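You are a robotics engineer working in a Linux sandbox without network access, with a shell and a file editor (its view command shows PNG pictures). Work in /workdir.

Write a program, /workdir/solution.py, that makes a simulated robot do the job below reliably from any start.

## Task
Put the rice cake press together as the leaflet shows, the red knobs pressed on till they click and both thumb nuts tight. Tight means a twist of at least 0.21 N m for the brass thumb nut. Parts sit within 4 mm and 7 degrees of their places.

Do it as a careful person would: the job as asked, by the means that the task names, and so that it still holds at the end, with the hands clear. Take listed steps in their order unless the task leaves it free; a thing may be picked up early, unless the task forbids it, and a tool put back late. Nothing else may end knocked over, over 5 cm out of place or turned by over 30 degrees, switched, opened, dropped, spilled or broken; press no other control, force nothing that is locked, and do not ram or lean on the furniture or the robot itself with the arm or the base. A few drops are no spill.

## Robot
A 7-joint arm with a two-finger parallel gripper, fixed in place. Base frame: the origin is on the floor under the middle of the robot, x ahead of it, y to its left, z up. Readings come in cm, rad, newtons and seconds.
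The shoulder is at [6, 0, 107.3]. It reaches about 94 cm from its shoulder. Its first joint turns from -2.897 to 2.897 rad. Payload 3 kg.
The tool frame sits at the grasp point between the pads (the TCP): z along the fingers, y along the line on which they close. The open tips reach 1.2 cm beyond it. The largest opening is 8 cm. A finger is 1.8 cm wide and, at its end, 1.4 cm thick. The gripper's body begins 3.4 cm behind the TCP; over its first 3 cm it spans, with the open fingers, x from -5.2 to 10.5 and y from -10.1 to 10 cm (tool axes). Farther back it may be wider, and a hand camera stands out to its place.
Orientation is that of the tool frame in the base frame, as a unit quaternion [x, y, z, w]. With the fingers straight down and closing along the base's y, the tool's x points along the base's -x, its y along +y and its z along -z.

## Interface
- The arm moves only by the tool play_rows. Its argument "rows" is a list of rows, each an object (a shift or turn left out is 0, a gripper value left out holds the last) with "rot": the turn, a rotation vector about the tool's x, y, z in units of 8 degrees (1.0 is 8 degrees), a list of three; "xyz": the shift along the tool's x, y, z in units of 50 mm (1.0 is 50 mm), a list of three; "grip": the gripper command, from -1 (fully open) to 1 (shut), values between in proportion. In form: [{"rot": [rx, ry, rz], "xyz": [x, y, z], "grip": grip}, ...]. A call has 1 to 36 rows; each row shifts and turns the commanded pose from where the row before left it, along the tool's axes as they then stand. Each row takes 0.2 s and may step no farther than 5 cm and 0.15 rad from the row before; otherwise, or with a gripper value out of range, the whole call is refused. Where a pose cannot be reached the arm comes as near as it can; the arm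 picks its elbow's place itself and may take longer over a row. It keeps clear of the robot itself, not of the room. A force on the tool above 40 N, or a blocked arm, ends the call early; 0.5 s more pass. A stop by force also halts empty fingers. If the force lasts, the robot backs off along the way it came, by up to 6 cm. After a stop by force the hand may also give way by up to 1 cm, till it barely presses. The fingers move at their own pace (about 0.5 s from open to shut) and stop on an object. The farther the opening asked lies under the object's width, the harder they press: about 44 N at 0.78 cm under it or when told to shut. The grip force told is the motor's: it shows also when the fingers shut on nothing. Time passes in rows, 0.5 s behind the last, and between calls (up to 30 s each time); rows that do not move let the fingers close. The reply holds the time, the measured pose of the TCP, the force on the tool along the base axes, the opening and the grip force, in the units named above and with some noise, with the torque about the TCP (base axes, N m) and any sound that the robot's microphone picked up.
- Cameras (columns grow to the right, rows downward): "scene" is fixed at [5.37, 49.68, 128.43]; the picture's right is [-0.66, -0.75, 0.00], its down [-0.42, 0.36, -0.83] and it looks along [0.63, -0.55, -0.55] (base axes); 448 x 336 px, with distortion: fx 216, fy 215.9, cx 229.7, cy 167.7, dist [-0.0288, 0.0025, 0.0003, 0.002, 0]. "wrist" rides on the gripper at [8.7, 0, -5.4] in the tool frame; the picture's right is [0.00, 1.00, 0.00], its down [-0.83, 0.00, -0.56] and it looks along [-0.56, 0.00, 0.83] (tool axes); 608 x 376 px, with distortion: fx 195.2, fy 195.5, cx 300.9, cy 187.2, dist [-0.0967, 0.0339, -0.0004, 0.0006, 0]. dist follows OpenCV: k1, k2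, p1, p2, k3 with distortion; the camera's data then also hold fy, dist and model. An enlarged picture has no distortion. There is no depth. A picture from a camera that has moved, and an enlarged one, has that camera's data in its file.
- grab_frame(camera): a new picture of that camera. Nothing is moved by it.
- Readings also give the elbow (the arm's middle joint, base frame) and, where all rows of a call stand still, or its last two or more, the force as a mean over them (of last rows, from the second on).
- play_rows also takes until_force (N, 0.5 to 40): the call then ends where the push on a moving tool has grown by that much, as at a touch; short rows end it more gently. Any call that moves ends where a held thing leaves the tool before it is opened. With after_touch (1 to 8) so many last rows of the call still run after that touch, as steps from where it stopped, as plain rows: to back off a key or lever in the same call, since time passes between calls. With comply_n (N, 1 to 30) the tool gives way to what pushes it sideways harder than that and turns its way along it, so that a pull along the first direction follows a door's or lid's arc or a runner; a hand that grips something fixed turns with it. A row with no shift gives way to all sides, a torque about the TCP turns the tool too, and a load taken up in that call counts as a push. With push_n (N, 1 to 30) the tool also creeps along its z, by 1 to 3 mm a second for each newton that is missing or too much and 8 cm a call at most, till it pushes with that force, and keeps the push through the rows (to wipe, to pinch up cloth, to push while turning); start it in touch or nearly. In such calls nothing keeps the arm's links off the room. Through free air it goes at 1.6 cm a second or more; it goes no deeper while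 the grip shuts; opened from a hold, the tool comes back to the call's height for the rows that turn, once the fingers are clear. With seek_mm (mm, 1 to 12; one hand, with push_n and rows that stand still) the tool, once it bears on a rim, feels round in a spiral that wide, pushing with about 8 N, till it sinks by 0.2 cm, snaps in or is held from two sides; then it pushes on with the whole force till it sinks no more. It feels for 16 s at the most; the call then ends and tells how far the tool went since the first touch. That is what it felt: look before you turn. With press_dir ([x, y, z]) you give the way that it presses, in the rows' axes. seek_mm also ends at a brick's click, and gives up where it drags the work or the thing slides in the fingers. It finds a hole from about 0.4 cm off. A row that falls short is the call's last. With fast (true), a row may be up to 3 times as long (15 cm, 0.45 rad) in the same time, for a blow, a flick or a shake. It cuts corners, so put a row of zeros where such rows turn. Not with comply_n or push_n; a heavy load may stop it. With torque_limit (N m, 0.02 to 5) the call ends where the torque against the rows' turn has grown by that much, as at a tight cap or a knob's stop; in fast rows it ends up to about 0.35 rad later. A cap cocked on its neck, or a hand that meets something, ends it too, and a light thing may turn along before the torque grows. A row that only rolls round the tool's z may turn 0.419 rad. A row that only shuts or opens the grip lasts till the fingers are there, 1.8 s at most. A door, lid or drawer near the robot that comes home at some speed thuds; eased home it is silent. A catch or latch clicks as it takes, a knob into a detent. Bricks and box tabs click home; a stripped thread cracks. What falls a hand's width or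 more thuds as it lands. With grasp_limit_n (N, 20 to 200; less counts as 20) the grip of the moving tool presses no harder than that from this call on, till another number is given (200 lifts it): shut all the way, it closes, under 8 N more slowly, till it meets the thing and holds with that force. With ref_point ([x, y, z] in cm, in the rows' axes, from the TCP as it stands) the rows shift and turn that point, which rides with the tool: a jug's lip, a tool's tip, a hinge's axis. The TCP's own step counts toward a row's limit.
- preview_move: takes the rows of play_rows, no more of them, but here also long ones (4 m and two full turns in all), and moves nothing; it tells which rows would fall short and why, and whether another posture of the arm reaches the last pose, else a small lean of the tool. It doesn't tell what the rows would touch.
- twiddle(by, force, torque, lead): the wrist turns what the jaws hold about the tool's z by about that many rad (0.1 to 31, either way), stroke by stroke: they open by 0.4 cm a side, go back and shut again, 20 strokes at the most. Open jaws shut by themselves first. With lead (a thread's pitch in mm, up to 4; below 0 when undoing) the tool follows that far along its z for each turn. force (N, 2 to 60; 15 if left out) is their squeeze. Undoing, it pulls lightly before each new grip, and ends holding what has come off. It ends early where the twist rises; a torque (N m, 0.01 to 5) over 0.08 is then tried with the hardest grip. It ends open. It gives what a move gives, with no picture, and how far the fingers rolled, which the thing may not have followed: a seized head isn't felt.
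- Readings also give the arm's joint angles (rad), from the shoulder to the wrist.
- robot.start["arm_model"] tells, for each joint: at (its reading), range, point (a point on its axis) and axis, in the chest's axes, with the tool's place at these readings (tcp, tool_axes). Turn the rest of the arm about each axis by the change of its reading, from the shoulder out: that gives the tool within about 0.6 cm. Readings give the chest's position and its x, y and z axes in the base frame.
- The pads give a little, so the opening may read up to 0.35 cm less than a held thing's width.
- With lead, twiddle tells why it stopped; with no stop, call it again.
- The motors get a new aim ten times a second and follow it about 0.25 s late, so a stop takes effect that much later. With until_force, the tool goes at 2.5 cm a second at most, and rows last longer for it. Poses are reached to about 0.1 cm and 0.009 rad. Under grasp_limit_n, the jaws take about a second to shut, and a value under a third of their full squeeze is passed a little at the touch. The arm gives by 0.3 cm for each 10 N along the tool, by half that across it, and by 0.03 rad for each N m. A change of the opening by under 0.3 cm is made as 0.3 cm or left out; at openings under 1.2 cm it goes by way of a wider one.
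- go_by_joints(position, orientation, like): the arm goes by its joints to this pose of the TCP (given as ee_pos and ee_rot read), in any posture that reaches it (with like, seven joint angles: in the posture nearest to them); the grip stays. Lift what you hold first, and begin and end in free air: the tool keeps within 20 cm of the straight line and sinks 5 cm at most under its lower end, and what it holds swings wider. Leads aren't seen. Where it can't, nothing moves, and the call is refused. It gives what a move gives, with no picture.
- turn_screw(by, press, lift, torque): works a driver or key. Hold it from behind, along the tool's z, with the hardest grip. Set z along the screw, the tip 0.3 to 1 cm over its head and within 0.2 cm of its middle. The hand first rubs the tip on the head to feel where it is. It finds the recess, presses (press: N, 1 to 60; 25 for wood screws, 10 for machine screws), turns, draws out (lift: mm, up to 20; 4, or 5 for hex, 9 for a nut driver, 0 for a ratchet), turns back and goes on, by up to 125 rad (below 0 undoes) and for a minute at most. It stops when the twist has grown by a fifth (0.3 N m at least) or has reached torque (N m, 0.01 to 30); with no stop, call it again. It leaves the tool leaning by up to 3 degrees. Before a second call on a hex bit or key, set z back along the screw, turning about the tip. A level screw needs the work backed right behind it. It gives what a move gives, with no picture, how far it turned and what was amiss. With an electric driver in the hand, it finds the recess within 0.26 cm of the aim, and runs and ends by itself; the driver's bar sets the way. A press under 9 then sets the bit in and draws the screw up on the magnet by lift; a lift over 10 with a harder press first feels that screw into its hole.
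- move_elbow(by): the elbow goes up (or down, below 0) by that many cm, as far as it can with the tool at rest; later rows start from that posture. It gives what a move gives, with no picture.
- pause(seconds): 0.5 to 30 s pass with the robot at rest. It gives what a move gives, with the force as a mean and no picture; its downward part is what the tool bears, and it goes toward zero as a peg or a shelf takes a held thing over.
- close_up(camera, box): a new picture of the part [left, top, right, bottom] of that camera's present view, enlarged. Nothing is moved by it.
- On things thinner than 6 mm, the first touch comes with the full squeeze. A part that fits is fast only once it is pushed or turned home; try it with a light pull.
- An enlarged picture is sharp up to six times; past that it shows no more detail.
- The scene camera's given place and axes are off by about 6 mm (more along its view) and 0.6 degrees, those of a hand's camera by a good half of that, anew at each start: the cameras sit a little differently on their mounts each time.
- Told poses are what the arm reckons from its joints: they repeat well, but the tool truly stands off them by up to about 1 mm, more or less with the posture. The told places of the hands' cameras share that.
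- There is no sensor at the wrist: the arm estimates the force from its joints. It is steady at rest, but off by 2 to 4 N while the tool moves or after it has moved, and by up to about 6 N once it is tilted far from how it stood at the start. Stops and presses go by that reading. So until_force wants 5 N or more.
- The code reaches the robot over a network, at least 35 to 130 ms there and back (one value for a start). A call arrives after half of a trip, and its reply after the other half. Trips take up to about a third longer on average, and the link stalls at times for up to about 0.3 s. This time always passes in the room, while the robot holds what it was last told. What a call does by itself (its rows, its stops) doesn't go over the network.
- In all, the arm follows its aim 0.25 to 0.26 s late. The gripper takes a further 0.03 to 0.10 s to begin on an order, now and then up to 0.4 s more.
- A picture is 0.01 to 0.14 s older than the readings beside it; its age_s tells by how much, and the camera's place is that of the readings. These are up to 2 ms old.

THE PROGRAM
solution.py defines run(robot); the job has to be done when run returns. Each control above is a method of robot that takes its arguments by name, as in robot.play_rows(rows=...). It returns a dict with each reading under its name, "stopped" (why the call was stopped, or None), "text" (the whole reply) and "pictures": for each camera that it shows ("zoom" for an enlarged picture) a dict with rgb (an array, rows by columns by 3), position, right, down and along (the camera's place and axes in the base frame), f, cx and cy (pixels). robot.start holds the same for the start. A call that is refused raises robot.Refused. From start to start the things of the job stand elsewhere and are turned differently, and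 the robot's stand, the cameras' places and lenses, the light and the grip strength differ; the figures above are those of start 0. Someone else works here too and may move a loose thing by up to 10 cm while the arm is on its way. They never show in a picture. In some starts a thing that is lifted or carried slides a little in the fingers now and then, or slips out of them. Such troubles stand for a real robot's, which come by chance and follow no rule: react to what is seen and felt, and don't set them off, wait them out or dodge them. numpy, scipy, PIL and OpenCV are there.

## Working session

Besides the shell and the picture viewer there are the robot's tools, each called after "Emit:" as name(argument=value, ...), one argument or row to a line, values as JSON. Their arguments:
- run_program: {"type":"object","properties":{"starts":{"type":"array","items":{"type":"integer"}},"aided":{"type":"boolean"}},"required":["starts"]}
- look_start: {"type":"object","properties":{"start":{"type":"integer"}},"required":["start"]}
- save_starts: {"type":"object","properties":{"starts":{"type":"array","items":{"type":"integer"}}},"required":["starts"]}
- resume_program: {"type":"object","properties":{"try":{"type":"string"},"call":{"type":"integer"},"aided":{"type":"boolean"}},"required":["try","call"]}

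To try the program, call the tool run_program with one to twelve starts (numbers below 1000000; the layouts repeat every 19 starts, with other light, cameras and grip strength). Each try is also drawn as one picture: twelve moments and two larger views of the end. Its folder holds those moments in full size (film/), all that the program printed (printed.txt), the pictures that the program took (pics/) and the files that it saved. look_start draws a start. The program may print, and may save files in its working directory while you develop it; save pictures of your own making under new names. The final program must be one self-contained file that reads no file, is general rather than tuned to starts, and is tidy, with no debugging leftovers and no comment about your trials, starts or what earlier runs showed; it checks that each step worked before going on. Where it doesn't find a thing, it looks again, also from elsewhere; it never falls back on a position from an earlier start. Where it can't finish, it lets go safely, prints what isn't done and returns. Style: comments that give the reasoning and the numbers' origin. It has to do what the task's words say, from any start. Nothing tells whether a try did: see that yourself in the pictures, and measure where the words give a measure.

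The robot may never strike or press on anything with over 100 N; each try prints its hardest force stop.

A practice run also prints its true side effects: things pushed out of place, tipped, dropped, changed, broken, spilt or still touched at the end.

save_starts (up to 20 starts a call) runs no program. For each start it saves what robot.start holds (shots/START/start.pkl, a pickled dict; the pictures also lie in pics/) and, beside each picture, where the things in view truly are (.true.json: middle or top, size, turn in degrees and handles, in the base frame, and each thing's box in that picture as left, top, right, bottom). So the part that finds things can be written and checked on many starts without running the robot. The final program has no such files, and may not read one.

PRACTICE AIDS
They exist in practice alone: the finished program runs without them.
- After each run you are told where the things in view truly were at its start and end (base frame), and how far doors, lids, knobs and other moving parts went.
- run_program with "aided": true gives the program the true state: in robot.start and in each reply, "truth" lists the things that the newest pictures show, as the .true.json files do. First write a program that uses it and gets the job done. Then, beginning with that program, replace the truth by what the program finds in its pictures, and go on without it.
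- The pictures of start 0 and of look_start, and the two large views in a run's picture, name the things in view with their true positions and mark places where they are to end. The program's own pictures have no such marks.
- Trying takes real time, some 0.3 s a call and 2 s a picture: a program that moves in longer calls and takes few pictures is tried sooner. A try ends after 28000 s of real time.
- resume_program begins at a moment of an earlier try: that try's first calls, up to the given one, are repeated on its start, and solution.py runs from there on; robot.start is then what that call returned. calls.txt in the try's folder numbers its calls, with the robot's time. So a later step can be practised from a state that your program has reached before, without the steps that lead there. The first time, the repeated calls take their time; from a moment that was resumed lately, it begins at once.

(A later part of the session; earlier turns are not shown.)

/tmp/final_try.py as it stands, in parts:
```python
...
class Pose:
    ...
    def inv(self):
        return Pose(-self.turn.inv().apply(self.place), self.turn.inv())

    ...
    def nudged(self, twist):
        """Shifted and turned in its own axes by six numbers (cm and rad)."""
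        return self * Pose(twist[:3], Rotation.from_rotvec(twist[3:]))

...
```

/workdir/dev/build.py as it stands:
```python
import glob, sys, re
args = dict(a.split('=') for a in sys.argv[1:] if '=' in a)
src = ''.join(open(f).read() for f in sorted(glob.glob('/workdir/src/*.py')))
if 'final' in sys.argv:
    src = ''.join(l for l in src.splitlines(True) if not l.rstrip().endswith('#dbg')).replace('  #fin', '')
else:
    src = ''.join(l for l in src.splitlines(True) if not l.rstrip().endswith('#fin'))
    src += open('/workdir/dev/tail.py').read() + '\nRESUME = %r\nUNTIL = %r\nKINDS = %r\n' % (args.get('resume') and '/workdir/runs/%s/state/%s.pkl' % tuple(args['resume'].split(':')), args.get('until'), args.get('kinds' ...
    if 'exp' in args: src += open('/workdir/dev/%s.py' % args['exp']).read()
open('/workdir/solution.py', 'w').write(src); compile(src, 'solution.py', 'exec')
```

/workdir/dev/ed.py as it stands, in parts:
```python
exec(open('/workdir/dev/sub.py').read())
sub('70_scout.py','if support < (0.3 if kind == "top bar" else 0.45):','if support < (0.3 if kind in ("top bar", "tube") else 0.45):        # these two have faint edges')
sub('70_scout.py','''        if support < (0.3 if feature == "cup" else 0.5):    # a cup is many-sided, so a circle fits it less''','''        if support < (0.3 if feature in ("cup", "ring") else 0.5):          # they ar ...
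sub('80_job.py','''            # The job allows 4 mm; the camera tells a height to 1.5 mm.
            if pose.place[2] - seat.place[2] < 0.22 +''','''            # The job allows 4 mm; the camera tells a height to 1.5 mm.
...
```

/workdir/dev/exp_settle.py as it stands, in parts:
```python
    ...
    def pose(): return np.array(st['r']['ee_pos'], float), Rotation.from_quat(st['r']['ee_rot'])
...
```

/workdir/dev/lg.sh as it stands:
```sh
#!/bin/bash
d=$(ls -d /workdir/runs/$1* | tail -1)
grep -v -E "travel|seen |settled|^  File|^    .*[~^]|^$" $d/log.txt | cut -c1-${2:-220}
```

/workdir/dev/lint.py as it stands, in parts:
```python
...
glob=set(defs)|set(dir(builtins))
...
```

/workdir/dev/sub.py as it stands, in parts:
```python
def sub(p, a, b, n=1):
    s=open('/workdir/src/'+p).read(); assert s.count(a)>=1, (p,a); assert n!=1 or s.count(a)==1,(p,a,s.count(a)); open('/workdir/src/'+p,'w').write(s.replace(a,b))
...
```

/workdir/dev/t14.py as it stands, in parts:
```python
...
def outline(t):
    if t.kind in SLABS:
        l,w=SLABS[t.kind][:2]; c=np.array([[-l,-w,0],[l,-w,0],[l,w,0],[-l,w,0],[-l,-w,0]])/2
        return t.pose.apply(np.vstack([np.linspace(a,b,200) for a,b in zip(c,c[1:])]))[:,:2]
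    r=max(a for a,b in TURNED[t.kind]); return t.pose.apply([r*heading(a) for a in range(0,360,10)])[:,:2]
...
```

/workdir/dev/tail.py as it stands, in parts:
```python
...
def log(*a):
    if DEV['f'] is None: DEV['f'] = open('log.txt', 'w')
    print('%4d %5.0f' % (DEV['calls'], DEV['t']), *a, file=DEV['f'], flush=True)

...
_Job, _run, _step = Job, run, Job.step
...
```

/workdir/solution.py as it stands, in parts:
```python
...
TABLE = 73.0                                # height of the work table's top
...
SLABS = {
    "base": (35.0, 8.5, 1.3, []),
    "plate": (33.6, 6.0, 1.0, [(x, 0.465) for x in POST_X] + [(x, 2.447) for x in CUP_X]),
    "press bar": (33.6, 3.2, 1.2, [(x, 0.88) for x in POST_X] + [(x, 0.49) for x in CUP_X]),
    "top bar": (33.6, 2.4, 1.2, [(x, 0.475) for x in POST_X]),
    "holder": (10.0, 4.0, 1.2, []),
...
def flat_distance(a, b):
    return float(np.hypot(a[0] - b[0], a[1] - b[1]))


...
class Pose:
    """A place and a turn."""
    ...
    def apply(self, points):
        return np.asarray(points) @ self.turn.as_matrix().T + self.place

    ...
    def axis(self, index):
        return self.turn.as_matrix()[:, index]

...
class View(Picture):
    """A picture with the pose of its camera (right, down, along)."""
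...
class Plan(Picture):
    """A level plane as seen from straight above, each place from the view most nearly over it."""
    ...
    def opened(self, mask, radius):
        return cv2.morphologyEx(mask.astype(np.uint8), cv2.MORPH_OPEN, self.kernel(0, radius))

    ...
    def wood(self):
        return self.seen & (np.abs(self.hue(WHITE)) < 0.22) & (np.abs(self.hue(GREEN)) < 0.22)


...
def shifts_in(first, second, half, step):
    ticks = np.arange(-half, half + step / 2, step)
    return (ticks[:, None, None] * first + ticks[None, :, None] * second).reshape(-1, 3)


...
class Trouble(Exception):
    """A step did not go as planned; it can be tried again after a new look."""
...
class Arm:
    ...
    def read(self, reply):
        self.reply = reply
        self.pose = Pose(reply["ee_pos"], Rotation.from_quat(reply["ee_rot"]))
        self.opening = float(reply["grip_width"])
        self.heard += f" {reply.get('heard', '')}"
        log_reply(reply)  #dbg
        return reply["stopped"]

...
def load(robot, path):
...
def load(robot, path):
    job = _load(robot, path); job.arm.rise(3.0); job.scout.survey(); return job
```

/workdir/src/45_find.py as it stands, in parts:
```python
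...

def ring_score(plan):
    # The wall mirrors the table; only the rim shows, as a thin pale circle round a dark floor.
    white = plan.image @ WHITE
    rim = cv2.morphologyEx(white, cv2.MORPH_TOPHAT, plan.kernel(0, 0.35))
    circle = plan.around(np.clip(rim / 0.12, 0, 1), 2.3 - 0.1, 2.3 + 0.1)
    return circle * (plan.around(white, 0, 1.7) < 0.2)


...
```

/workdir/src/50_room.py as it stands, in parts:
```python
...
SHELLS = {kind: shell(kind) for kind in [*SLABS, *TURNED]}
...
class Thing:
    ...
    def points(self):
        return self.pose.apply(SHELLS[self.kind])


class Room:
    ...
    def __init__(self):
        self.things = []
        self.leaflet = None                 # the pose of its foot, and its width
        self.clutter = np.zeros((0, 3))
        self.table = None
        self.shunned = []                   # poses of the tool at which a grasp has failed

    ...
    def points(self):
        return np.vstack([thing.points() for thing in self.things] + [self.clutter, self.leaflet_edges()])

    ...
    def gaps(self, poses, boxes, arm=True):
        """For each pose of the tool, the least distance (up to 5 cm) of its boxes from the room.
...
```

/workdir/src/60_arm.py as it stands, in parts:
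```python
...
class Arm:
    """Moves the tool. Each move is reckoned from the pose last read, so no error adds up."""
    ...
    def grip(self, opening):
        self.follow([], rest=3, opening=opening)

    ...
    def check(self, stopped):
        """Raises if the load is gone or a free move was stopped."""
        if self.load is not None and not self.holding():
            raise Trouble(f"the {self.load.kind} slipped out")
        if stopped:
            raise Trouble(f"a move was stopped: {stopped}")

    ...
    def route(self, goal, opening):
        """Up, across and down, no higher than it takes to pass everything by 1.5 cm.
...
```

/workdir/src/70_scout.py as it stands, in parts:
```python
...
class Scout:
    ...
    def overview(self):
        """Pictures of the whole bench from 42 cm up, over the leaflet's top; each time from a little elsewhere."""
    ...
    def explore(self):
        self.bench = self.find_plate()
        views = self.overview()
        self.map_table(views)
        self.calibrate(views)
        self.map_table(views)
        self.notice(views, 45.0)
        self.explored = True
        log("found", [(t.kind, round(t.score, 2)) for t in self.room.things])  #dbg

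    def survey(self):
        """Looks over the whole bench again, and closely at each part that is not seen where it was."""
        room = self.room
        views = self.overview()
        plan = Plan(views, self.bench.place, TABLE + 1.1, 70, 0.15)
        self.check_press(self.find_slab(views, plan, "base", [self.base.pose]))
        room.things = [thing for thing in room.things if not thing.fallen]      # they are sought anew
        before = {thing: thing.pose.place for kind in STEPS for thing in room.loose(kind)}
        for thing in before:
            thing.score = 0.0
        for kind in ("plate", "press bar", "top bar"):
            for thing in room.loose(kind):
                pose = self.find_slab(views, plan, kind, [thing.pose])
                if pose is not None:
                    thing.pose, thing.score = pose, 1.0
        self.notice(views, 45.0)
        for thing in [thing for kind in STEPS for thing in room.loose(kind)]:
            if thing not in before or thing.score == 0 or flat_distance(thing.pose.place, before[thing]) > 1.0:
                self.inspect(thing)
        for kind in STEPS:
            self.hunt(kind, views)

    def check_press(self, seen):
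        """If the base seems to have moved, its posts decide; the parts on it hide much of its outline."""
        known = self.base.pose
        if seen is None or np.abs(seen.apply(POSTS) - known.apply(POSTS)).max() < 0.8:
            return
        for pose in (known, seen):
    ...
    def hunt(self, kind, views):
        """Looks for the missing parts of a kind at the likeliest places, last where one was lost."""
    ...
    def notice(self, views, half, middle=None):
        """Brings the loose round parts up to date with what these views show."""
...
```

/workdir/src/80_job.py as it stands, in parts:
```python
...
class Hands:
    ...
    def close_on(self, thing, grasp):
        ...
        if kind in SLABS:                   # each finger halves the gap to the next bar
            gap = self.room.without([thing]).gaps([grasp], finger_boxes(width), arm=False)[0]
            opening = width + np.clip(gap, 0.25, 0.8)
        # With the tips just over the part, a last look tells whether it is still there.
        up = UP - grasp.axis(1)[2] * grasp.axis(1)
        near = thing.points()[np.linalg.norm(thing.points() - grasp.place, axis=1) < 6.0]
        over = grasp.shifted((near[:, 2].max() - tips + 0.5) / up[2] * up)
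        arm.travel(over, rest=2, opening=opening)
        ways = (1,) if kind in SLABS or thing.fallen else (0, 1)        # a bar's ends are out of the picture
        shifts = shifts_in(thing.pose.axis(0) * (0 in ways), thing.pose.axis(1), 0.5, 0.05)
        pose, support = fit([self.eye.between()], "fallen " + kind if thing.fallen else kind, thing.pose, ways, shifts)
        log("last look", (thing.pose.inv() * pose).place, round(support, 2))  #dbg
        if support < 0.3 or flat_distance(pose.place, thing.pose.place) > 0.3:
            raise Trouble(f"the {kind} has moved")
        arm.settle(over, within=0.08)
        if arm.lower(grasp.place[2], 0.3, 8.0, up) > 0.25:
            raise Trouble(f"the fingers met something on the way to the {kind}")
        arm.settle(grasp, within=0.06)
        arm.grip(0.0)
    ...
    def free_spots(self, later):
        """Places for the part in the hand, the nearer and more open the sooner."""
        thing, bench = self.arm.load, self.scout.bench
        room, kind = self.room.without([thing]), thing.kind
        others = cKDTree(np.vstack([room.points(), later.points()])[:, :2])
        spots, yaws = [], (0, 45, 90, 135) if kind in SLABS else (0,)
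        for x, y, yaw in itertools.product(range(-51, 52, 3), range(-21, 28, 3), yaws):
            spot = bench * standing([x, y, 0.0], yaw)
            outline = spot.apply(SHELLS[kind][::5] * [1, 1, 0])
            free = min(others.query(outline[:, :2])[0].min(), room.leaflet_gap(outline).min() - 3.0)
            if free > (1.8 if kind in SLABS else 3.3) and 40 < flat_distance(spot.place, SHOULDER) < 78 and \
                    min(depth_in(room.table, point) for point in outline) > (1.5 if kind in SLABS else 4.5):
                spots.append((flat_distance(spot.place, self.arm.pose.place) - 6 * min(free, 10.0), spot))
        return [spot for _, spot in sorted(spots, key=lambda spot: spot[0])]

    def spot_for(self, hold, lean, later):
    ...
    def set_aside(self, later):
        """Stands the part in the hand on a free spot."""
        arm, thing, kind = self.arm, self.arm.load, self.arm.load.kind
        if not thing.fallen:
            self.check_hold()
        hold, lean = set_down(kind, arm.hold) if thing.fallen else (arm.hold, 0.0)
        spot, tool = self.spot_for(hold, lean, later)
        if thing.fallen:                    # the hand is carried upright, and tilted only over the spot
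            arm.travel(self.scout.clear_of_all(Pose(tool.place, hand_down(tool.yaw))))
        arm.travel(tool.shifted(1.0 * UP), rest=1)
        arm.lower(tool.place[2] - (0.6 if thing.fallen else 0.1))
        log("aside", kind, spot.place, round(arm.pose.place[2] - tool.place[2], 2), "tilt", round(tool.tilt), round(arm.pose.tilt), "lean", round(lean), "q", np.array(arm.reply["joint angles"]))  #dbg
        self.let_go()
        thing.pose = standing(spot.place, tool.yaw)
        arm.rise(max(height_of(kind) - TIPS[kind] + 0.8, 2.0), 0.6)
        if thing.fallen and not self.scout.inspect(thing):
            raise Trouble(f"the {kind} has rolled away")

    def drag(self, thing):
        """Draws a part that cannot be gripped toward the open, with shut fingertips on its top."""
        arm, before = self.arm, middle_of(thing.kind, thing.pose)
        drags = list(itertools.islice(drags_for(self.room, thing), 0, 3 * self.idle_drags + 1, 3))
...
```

Emit:
resume_program(
  try="054_start47",
  call=334,
)

```text
start 47: the program ran to its end; ended at 720 s after 64 calls; force stops 0; side effects: none; picture: runs/057_start47/film.png
truly, at the start (base frame, cm): press base middle [53.6, 53.5, 81.1], turned -45.0 degrees; green mould plate middle [49.7, 43.3, 73.5], turned -47.0 degrees; yellow press bar middle [43.8, 37.8, 73.6], turned -41.0 degrees; wooden top bar middle [38.6, 31.6, 73.6], turned -45.0 degrees; steel mould ring middle [16.7, 75.5, 74.2], turned 118.0 degrees; white tamper middle [67.0, 27.9, 76.7], turned -89.0 degrees; steel mould ring middle [18.0, 64.0, 74.2], turned 146.0 degrees; white tamper middle [59.8, 16.2, 76.7], turned 24.0 degrees; steel mould ring middle [35.1, 59.1, 74.2], turned 116.0 degrees; white tamper middle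 [74.6, 31.8, 76.7], turned -117.0 degrees; steel mould ring middle [24.1, 52.4, 74.2], turned -34.0 degrees; white tamper middle [81.0, 45.7, 76.7], turned 2.0 degrees; guide tube middle [32.2, 80.7, 79.4], turned -23.0 degrees; guide tube middle [37.8, 78.3, 79.4], turned -23.0 degrees; red knob middle [55.6, 62.9, 73.9], turned -152.0 degrees; red knob middle [70.1, 20.7, 73.9], turned 150.0 degrees
truly, at the end (base frame, cm): press base middle [53.6, 53.5, 81.1], turned -45.0 degrees; green mould plate middle [53.6, 53.5, 74.8], turned -45.0 degrees; yellow press bar middle [53.5, 53.5, 79.9], turned -45.0 degrees; wooden top bar middle [38.6, 31.6, 73.6], turned -45.0 degrees; steel mould ring middle [60.8, 46.2, 75.5], turned -66.0 degrees; white tamper middle [51.3, 55.9, 78.0], turned -62.0 degrees; steel mould ring middle [51.2, 56.0, 75.5], turned 117.0 degrees; white tamper middle [46.5, 60.8, 78.0], turned 50.0 degrees; steel mould ring middle [55.9, 51.1, 75.5], turned 92.0 degrees; white tamper middle [56.0, 51.1, 78.0], turned -90.0 degrees; steel mould ring middle [46.5, 60.8, 75.5], turned -13.0 degrees; white tamper middle [60.7, 46.2, 78.0], turned -68.0 degrees; guide tube middle [64.3, 42.7, 80.5], turned -52.0 degrees; guide tube middle [42.9, 64.3, 80.5], turned -39.0 degrees; red knob middle [70.1, 20.7, 73.9], turned 150.0 degrees; red knob middle [76.2, 24.7, 73.9], turned 39.0 degrees
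```

```bash
cd /workdir; for r in 056_start23 057_start47; do dev/lg.sh $r 180 | grep -E "inspect|TOPPLE|DRAG|TROUBLE|!|=====|CLEAR|after" | head -30; done
```

```text
 368   730    !  [30.23, 21.76, 93.75] [2.3, -0.3, -1.0] 8.0 {'heard': 'thud'}
 375   737 inspect press bar [35.4 28.7 73.6] 0.0 -> [31.46 26.52 75.56] lean 82 0.45
 383   758 inspect knob [73.9 11.8 74. ] 0.0 -> [73.87 11.8  73.95] lean 1 1.0
 391   772 inspect knob [66.6 23.1 74. ] 0.0 -> [66.65 23.13 73.98] lean 1 0.99
 399   785 inspect nut [21.7 43.3 73.8] 0.0 -> [21.63 43.3  73.77] lean 4 0.91
 407   802 inspect press bar [34.4 29.  73.6] 0.0 -> [31.92 31.02 81.97] lean 72 0.29
 415   819 inspect press bar [43.6 20.5 73.6] 0.0 -> [40.36 18.64 77.96] lean 86 0.28
 423   836 inspect press bar [41.2 49.8 73.6] 0.0 -> [42.16 52.61 74.69] lean 78 0.43
 423   836 inspect press bar [41.2 49.8 73.6] 4.0 -> [41.86 51.9  77.69] lean 82 0.36
 423   836 inspect press bar [41.2 49.8 73.6] 8.0 -> [39.48 48.03 89.17] lean 87 0.28
 423   836 inspect press bar [41.2 49.8 73.6] 12.0 -> [38.22 52.82 90.75] lean 25 0.29
 431   876 inspect press bar [25.1 40.8 73.6] 0.0 -> [27.24 42.52 83.04] lean 86 0.29
 441   900 inspect press bar [57.1 33.2 73.6] 0.0 -> [59.54 35.63 75.08] lean 81 0.44
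 441   900 inspect press bar [57.1 33.2 73.6] 4.0 -> [58.08 36.11 78.68] lean 81 0.39
 441   900 inspect press bar [57.1 33.2 73.6] 8.0 -> [60.34 36.67 86.47] lean 87 0.31
 441   900 inspect press bar [57.1 33.2 73.6] 12.0 -> [54.43 36.26 93.76] lean 29 0.29
 449   940 inspect press bar [35.4 28.7 73.6] 0.0 -> [32.46 25.86 74.43] lean 82 0.53
 449   940 ===== pressbar0
 469   985 inspect press bar [11.  60.4 73.6] 0.0 -> [10.59 60.95 76.05] lean 8 0.9
 469   985 CLEAR press bar press bar [10.52 61.01 75.46]
 477  1003 inspect press bar [10.6 60.9 76. ] 0.0 -> [10.6  60.96 76.08] lean 8 0.91
 488  1035    ! stopped in row 13: the force on the tool changed by as much as was ask [14.79, 67.19, 74.69] [1.1, -0.3, -1.0] 3.16 {}
 498  1048 inspect press bar [14.7 67.1 73.6] 0.0 -> [14.8  67.13 73.84] lean 1 0.86
 498  1048 CLEAR press bar press bar [14.8  67.14 73.24]
 506  1069 inspect press bar [14.8 67.1 73.8] 0.0 -> [14.8  67.13 73.82] lean 1 0.86
 515  1093    ! stopped in row 15: the force on the tool changed by as much as was ask [14.76, 67.22, 74.62] [-0.4, -0.3, 0.4] 3.16 {}
 525  1106 inspect press bar [14.7 67.1 73.6] 0.0 -> [14.78 67.19 73.82] lean 1 0.86
 525  1106 CLEAR press bar press bar [14.78 67.2  73.22]
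 533  1125 inspect press bar [14.8 67.2 73.8] 0.0 -> [14.8  67.19 73.83] lean 1 0.86
 541  1149    ! stopped in row 12: the force on the tool changed by as much as was ask [14.78, 67.22, 74.67] [0.6, 0.9, -0.2] 3.16 {}
 324   590    ! stopped in row 6: the held thing left the tool; the commanded pose is  [51.34, 36.67, 83.44] [0.7, 0.7, -0.7] 0.0 {}
 343   624 inspect press bar [43.8 37.7 73.6] 0.0 -> [47.17 36.5  74.59] lean 90 0.92
 343   624 ===== pressbar0
 346   644 TOPPLE press bar [2.   1.96 1.1 ] [2.04 2.   1.07] 0
 355   656 inspect press bar [49.2 38.5 74.6] 0.0 -> [48.31 37.62 73.61] lean 0 0.91
 377   700    ! stopped in row 11: the force on the tool changed by as much as was ask [53.5, 53.5, 87.12] [0.4, 0.1, -1.5] 3.13 {}
 387   718 after press bar [-0.    0.01 -0.01] 0.68 -0.2
 388   720 ===== knob0
```

```bash
cd /workdir; head -5 runs/056_start23/log.txt; sed -n 364,370p runs/054_start23/calls.txt | cut -c1-200; dev/lg.sh 056_start23 170 | grep -v -E "travel|settled|seen " | awk '/===== pressbar0/{p=1} p' | head -90
```

```text
 357   704 travel [ 71.77   0.85 106.47] 133 -24 floor 98.7 q [ 0.48  0.17 -0.11  2.08  0.02  0.89  1.12]
 359   711 travel [ 56.58  16.76 106.47] 115 -24 floor 106.4 q [ 0.05  0.22  0.03  1.89 -0.45  0.81 -1.98]
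 361   714 travel [ 41.39  32.68 106.47] 91 -24 floor 106.4 q [ 0.23 -0.1   0.18  2.25 -0.49  0.9  -1.63]
 363   716 travel [ 26.19  48.59 106.47] 66 -24 floor 106.5 q [ 0.44 -0.18  0.42  2.29 -0.39  1.09 -1.28]
 365   719 travel [ 11.    64.5  106.47] 48 -24 floor 106.5 q [ 0.65  0.08  0.67  1.99 -0.41  1.34 -0.87]
364 698.2 s play_rows
365 698.3 s close_up
366 699.6 s play_rows
367 701.5 s play_rows
368 702.9 s play_rows
369 709.6 s play_rows
370 709.7 s close_up
 449   940 ===== pressbar0
 461   966 slab base [0.98]
 461   966 slab top bar [0.74, 0.74]
 461   966 suspects press bar [(array([11., 60.]), 141, 0.85), (array([14., 57.]), 141, 0.57)]
 469   985 inspect press bar [11.  60.4 73.6] 0.0 -> [10.59 60.95 76.05] lean 8 0.9
 469   985 CLEAR press bar press bar [10.52 61.01 75.46]
 477  1003 inspect press bar [10.6 60.9 76. ] 0.0 -> [10.6  60.96 76.08] lean 8 0.91
 477  1003 grasp press bar 53 8 51.6
 479  1019 last look [0.   0.11 0.  ] 0.76
 484  1026 gripped press bar 3.16 33.9
 488  1035    ! stopped in row 13: the force on the tool changed by as much as was ask [14.79, 67.19, 74.69] [1.1, -0.3, -1.0] 3.16 {}
 488  1035 aside press bar [14.75 67.11 73.  ] 0.22 tilt 0 0 lean 0 q [ 1.58  0.88 -0.15  1.63  0.2   0.64 -0.22]
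 498  1048 inspect press bar [14.7 67.1 73.6] 0.0 -> [14.8  67.13 73.84] lean 1 0.86
 498  1048 CLEAR press bar press bar [14.8  67.14 73.24]
 506  1069 inspect press bar [14.8 67.1 73.8] 0.0 -> [14.8  67.13 73.82] lean 1 0.86
 506  1069 grasp press bar 186 -1 59.9
 508  1082 last look [0.   0.01 0.  ] 0.76
 511  1086 gripped press bar 3.16 34.4
 515  1093    ! stopped in row 15: the force on the tool changed by as much as was ask [14.76, 67.22, 74.62] [-0.4, -0.3, 0.4] 3.16 {}
 515  1093 aside press bar [14.75 67.11 73.  ] 0.21 tilt 0 -1 lean 0 q [ 1.17  0.9   0.3   1.63 -0.39  0.66 -3.02]
 525  1106 inspect press bar [14.7 67.1 73.6] 0.0 -> [14.78 67.19 73.82] lean 1 0.86
 525  1106 CLEAR press bar press bar [14.78 67.2  73.22]
 533  1125 inspect press bar [14.8 67.2 73.8] 0.0 -> [14.8  67.19 73.83] lean 1 0.86
 533  1125 grasp press bar 186 -1 59.9
 535  1139 last look [0.   0.04 0.  ] 0.82
 537  1142 gripped press bar 3.16 34.2
 541  1149    ! stopped in row 12: the force on the tool changed by as much as was ask [14.78, 67.22, 74.67] [0.6, 0.9, -0.2] 3.16 {}
 541  1149 aside press bar [14.75 67.11 73.  ] 0.25 tilt 0 0 lean 0 q [ 1.16  0.91  0.32  1.61 -0.4   0.68 -3.01]
 551  1162 inspect press bar [14.7 67.1 73.6] 0.0 -> [14.8  67.2  73.84] lean 1 0.86
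 551  1162 CLEAR press bar press bar [14.79 67.2  73.24]
 559  1180 inspect press bar [14.8 67.2 73.8] 0.0 -> [14.8  67.18 73.83] lean 1 0.86
 559  1180 grasp press bar 186 -1 59.9
 561  1192 last look [0.   0.03 0.  ] 0.78
 564  1197 gripped press bar 3.16 34.6
 568  1204    ! stopped in row 13: the force on the tool changed by as much as was ask [14.78, 67.26, 74.71] [0.8, -0.4, 0.8] 3.16 {}
 568  1204 aside press bar [14.75 67.11 73.  ] 0.23 tilt 0 0 lean 0 q [ 1.15  0.91  0.33  1.62 -0.41  0.68 -3.01]
 578  1217 inspect press bar [14.7 67.1 73.6] 0.0 -> [14.8  67.22 73.83] lean 1 0.85
 578  1217 CLEAR press bar press bar [14.79 67.23 73.23]
 586  1234 inspect press bar [14.8 67.2 73.8] 0.0 -> [14.81 67.22 73.82] lean 1 0.86
 586  1234 grasp press bar 186 -1 60.0
 588  1247 last look [-0. -0.  0.] 0.76
 592  1253 gripped press bar 3.16 33.7
 596  1259    ! stopped in row 13: the force on the tool changed by as much as was ask [14.75, 67.13, 74.63] [0.3, -0.7, -1.3] 3.16 {}
 596  1259 aside press bar [14.75 67.11 73.  ] 0.22 tilt 0 0 lean 0 q [ 1.14  0.91  0.34  1.62 -0.42  0.67 -3.  ]
 606  1273 inspect press bar [14.7 67.1 73.6] 0.0 -> [14.81 67.14 73.84] lean 1 0.86
 606  1273 CLEAR press bar press bar [14.8  67.14 73.24]
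 614  1292 inspect press bar [14.8 67.1 73.8] 0.0 -> [14.8  67.13 73.82] lean 1 0.85
 614  1292 grasp press bar 186 -1 59.9
 616  1308 last look [0.   0.02 0.  ] 0.82
 619  1312 gripped press bar 3.16 33.8
 623  1319    ! stopped in row 12: the force on the tool changed by as much as was ask [14.73, 67.19, 74.77] [1.2, -0.9, 0.3] 3.16 {}
 623  1319 aside press bar [14.75 67.11 73.  ] 0.25 tilt 0 0 lean 0 q [ 1.14  0.91  0.34  1.62 -0.43  0.67 -3.  ]
 633  1332 inspect press bar [14.7 67.1 73.6] 0.0 -> [14.75 67.13 73.84] lean 1 0.85
 633  1332 CLEAR press bar press bar [14.74 67.14 73.24]
 641  1350 inspect press bar [14.8 67.1 73.8] 0.0 -> [14.74 67.16 73.83] lean 1 0.85
 641  1350 grasp press bar 186 -1 59.9
 643  1362 last look [0.   0.03 0.  ] 0.81
 648  1369 gripped press bar 3.16 33.9
 652  1375    ! stopped in row 13: the force on the tool changed by as much as was ask [14.75, 67.22, 74.66] [0.0, -1.1, -0.6] 3.16 {}
 652  1375 aside press bar [14.75 67.11 73.  ] 0.25 tilt 0 0 lean 0 q [ 1.14  0.91  0.33  1.62 -0.42  0.67 -3.  ]
 662  1389 inspect press bar [14.7 67.1 73.6] 0.0 -> [14.79 67.22 73.83] lean 1 0.86
 662  1389 CLEAR press bar press bar [14.78 67.23 73.24]
 670  1409 inspect press bar [14.8 67.2 73.8] 0.0 -> [14.78 67.23 73.83] lean 1 0.85
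 670  1409 grasp press bar 186 -1 60.0
 672  1425 last look [0.   0.04 0.  ] 0.83
 675  1430 gripped press bar 3.16 34.0
 679  1437    ! stopped in row 15: the force on the tool changed by as much as was ask [14.73, 67.28, 74.68] [1.4, -0.1, 1.6] 3.16 {}
 679  1437 aside press bar [14.75 67.11 73.  ] 0.23 tilt 0 0 lean 0 q [ 1.13  0.92  0.34  1.62 -0.44  0.68 -2.99]
 689  1450 inspect press bar [14.7 67.1 73.6] 0.0 -> [14.75 67.18 73.83] lean 1 0.86
 689  1450 CLEAR press bar press bar [14.75 67.19 73.23]
 697  1477 inspect press bar [14.8 67.2 73.8] 0.0 -> [14.75 67.18 73.83] lean 1 0.86
 697  1477 grasp press bar 186 -1 59.9
 699  1491 last look [0.   0.05 0.  ] 0.82
 703  1496 gripped press bar 3.16 33.4
 707  1503    ! stopped in row 13: the force on the tool changed by as much as was ask [14.83, 67.16, 74.65] [0.8, -2.3, 1.6] 3.16 {}
 707  1503 aside press bar [14.75 67.11 73.  ] 0.22 tilt 0 0 lean 0 q [ 1.14  0.91  0.34  1.62 -0.43  0.67 -3.  ]
 717  1516 inspect press bar [14.7 67.1 73.6] 0.0 -> [14.85 67.1  73.83] lean 1 0.86
 717  1516 CLEAR press bar press bar [14.84 67.11 73.23]
 725  1534 inspect press bar [14.8 67.1 73.8] 0.0 -> [14.85 67.1  73.8 ] lean 1 0.86
 725  1534 grasp press bar 6 0 60.1
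 727  1550 last look [-0.    0.07  0.  ] 0.26
 727  1550 TROUBLE the press bar has moved [14.87 67.19 75.9 ] 3.94 
 739  1566 slab base [0.97]
 739  1566 slab press bar [0.89, 0.89]
 739  1566 slab top bar [0.78, 0.77]
 741  1576 slab press bar [0.63]
 741  1576 located press bar [14.81 67.08 73.  ] -91.28 0.64
 741  1576 grasp press bar 186 0 60.1
 745  1594 last look [ 0.   -0.06  0.  ] 0.14
 745  1594 TROUBLE the press bar has moved [14.81 67.16 75.87] 3.94 
```

View /workdir/runs/056_start23/film.png

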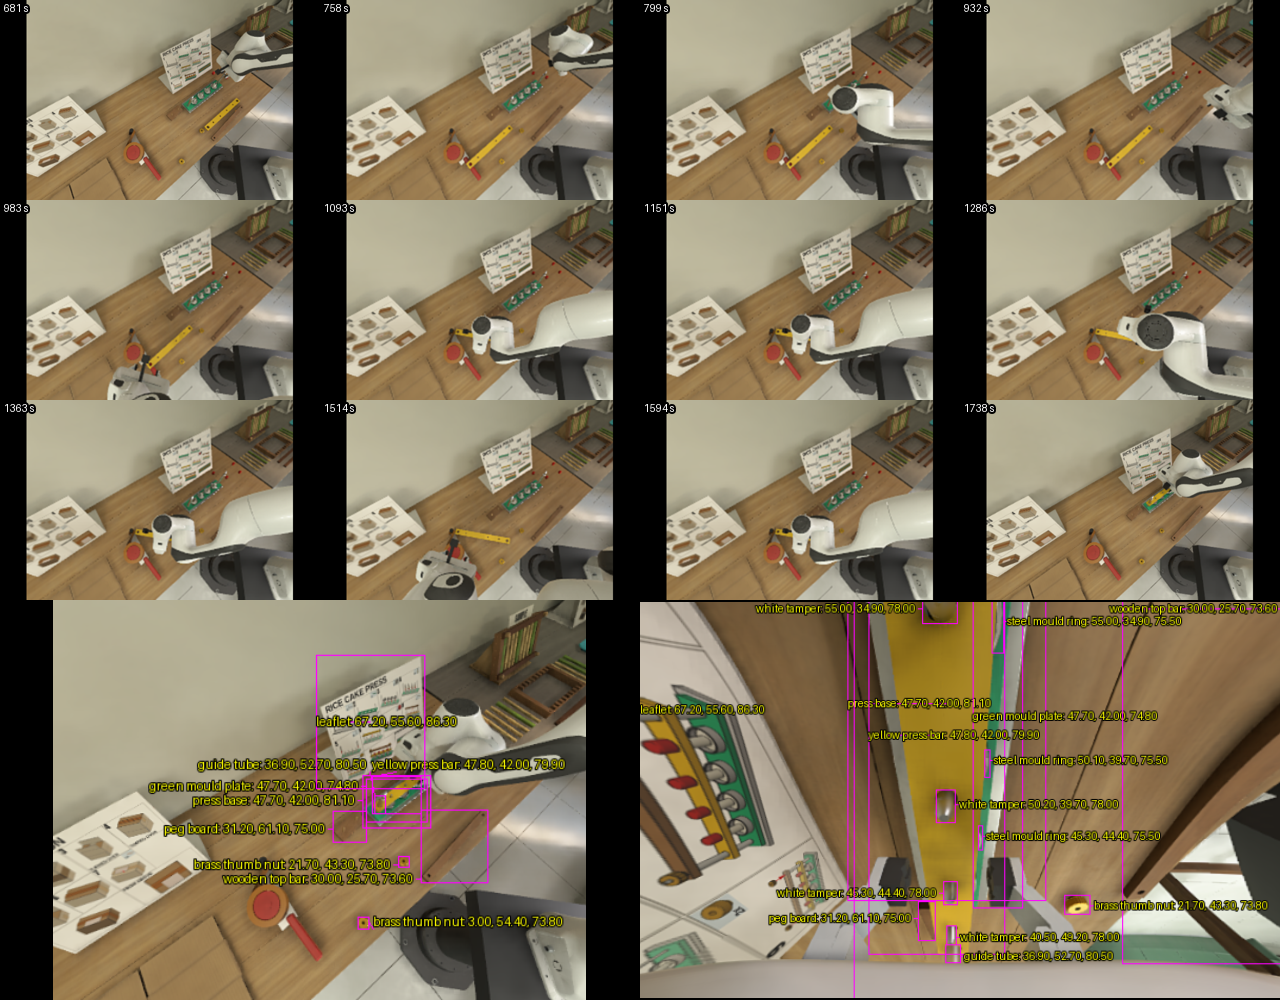

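```bash
cd /workdir; cat > /tmp/ed2.py <<'EOF'
exec(open('/workdir/dev/sub.py').read())
sub('45_find.py','''def ring_score(plan):''','''def find_litter(plan, known):
    """Places where the table is not bare, other than next to the `known` points."""
    places = plan.points[::5, ::5][plan.opened(plan.seen & ~plan.wood(), 0.4)[::5, ::5] > 0]
    return places[cKDTree(known[:, :2]).query(places[:, :2])[0] > 3.0]


def ring_score(plan):''')
sub('50_room.py','''        self.table = None
''','''        self.litter = np.zeros((0, 3))      # places where nothing should be set down
        self.table = None
''')
f='70_scout.py'
sub(f,'''        self.notice(views, 45.0)
        self.explored = True
''','''        self.notice(views, 45.0)
        self.note_litter(Plan(views, self.bench.place, TABLE + 1.1, 70, 0.15))
        self.explored = True
''')
sub(f,'''            self.hunt(kind, views)

''','''            self.hunt(kind, views)
        self.note_litter(plan)

    def note_litter(self, plan):
        self.room.litter = find_litter(plan, np.vstack([thing.points() for thing in self.room.things]))

''')
f='80_job.py'
sub(f,'''        ways = (1,) if kind in SLABS or thing.fallen else (0, 1)        # a bar's ends are out of the picture
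        shifts = shifts_in(thing.pose.axis(0) * (0 in ways), thing.pose.axis(1), 0.5, 0.05)
''','''        # A bar's ends are out of the picture; its height is left open, since it may lie on something thin.
        ways = (1,) if thing.fallen else (1, 2) if kind in SLABS else (1, 0)
        shifts = shifts_in(thing.pose.axis(1), thing.pose.axis(ways[-1]) * (len(ways) > 1), 0.5, 0.05)
''')
sub(f,'''        spots, yaws = [], (0''','''        litter = cKDTree(room.litter[:, :2])
        spots, yaws = [], (0''')
sub(f,'''                spots.append((flat_distance(spot.place, self.arm.pose.place) - 6 * min(free, 10.0), spot))
        return [spot for _, spot in sorted(spots, key=lambda spot: spot[0])]
''','''                littered = litter.query(outline[:, :2])[0].min() < 2.0
                spots.append(((littered, flat_distance(spot.place, self.arm.pose.place) - 6 * min(free, 10.0)), spot))
        return [spot for _, spot in sorted(spots, key=lambda spot: spot[0])]
''')
sub(f,'''        """Places for the part in the hand, the nearer and more open the sooner."""''','''        """Places for the part in the hand: bare ones first, and the nearer and more open the sooner."""''')
sub(f,'''            raise Trouble(f"the {kind} has rolled away")

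    def drag''','''            raise Trouble(f"the {kind} has rolled away")
        if thing.fallen and lean < 60:      # it should have stood, so the spot may be uneven
            self.room.litter = np.vstack([self.room.litter, spot.apply(SHELLS[kind])])

    def drag''')
EOF
python3 /tmp/ed2.py; python3 dev/build.py final; python3 dev/lint.py solution.py; cat > /tmp/lit.py <<'EOF'
import pickle, glob, numpy as np, cv2, sys
sys.path.insert(0,'/workdir')
exec(open('/workdir/solution.py').read())
print(cKDTree(np.zeros((0,2))).query(np.zeros((2,2)))[0])
ims=[]
for run in ['054_start23','054_start38','054_start24','054_start39']:
    vs=pickle.load(open(sorted(glob.glob(f'/workdir/runs/{run}/views/*overview.pkl'))[0],'rb'))
    st=pickle.load(open(f'/workdir/runs/{run}/state/plate0.pkl','rb'))
    UN=lambda p:Pose(p[0],Rotation.from_quat(p[1]))
    views=[]
    for d in vs:
        v=View.__new__(View); v.__dict__.update(d); v.image=d['image'].astype(np.float32)/80; v.tool=UN(d['tool']); v.camera=v.tool*UN(st['mount']); views.append(v)
    plan=Plan(views,UN(st['bench']).place,TABLE+1.1,70,0.15)
    known=np.vstack([UN(t['pose']).apply(SHELLS[t['kind']]) for t in st['things']])
    L=find_litter(plan,known)
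    im=(plan.image*np.array([160,120,76])*.85).clip(0,255).astype(np.uint8)[...,::-1].copy()
    for p in L: cv2.circle(im,tuple(int(c) for c in (p-plan.corner)[:2]/plan.step),1,(255,0,255),-1)
    ims.append(cv2.resize(im,(600,600),interpolation=cv2.INTER_AREA))
cv2.imwrite('/workdir/v/lit.png',np.vstack([np.hstack(ims[:2]),np.hstack(ims[2:])]))
EOF
python3 /tmp/lit.py
```

```text
once: ['__mul__']
attr never read: set()
[inf inf]
```

View /workdir/v/lit.png

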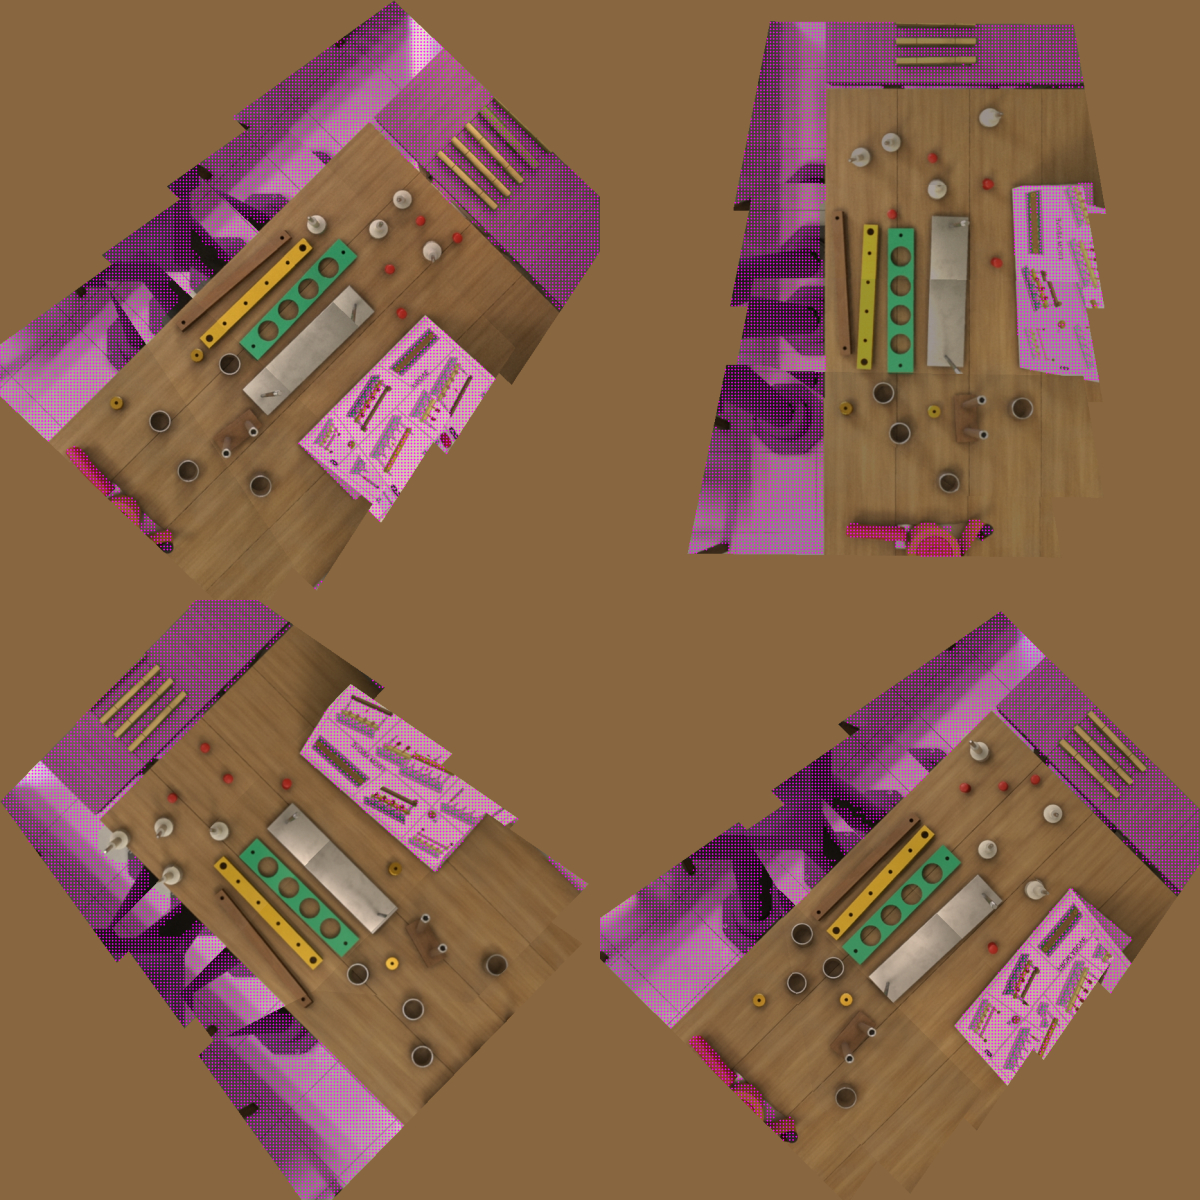

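```bash
cd /workdir; cat > dev/e9.py <<'EOF'

# test only: let bars fall during their carry, with some roll
_travel = Arm.travel
SAB = dict(n={}, rng=None)
def travel(self, goal, rest=0, opening=None):
    if SAB['rng'] is None: SAB['rng'] = np.random.default_rng(int(time.time() * 1000) % 1000003)
    rng = SAB['rng']; th = self.load
    if th is not None and th.kind in SLABS and not th.fallen and not th.fitted and SAB['n'].get(th.kind, 0) < 2:
        way = self.route(goal, self.opening)
        if len(way) > 3 and rng.random() < 0.75:
            SAB['n'][th.kind] = SAB['n'].get(th.kind, 0) + 1
            n = int(rng.integers(min(4, len(way) - 1), len(way))); n = min(n, 30)
            poses = [self.pose] + way[:n + 1]
            steps = [a.inv() * b for a, b in zip(poses, poses[1:])]
            rows = [{"xyz": (s.place / 5).tolist(), "rot": (s.turn.as_rotvec(degrees=True) / 8).tolist()} for s in steps]
            k = int(rng.integers(0, 5)); sign = float(rng.choice([-1, 1]))
            while k and self.gaps([poses[-1].nudged(np.array([0, 0, 0, sign * 0.14 * k, 0, 0]))])[0] < 1.0: k -= 1
            rows += [{"rot": [sign, 0, 0]} for _ in range(k)]
            rows[-2 if not k else -1]['grip'] = float(max(1 - (self.opening + 2.6) / 4, -1))
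            self.read(self.robot.play_rows(rows=rows)); log('SABOTAGE', th.kind, self.pose.place, 'roll', k, 'on base', SAB['job'].scout.base.pose.inv().apply(self.pose.place))
            if k: self.read(self.robot.play_rows(rows=[{"rot": [-sign, 0, 0]} for _ in range(k)]))
            self.read(self.robot.play_rows(rows=[{"xyz": [0, 0, -0.4]}]))
            self.grip(0.0); self.check(None)
    return _travel(self, goal, rest, opening)
Arm.travel = travel
_init = _Job.__init__
def init(self, robot): _init(self, robot); SAB['job'] = self
_Job.__init__ = init
EOF
python3 dev/build.py exp=e9 until=nut0
```

```text
(no output)
```

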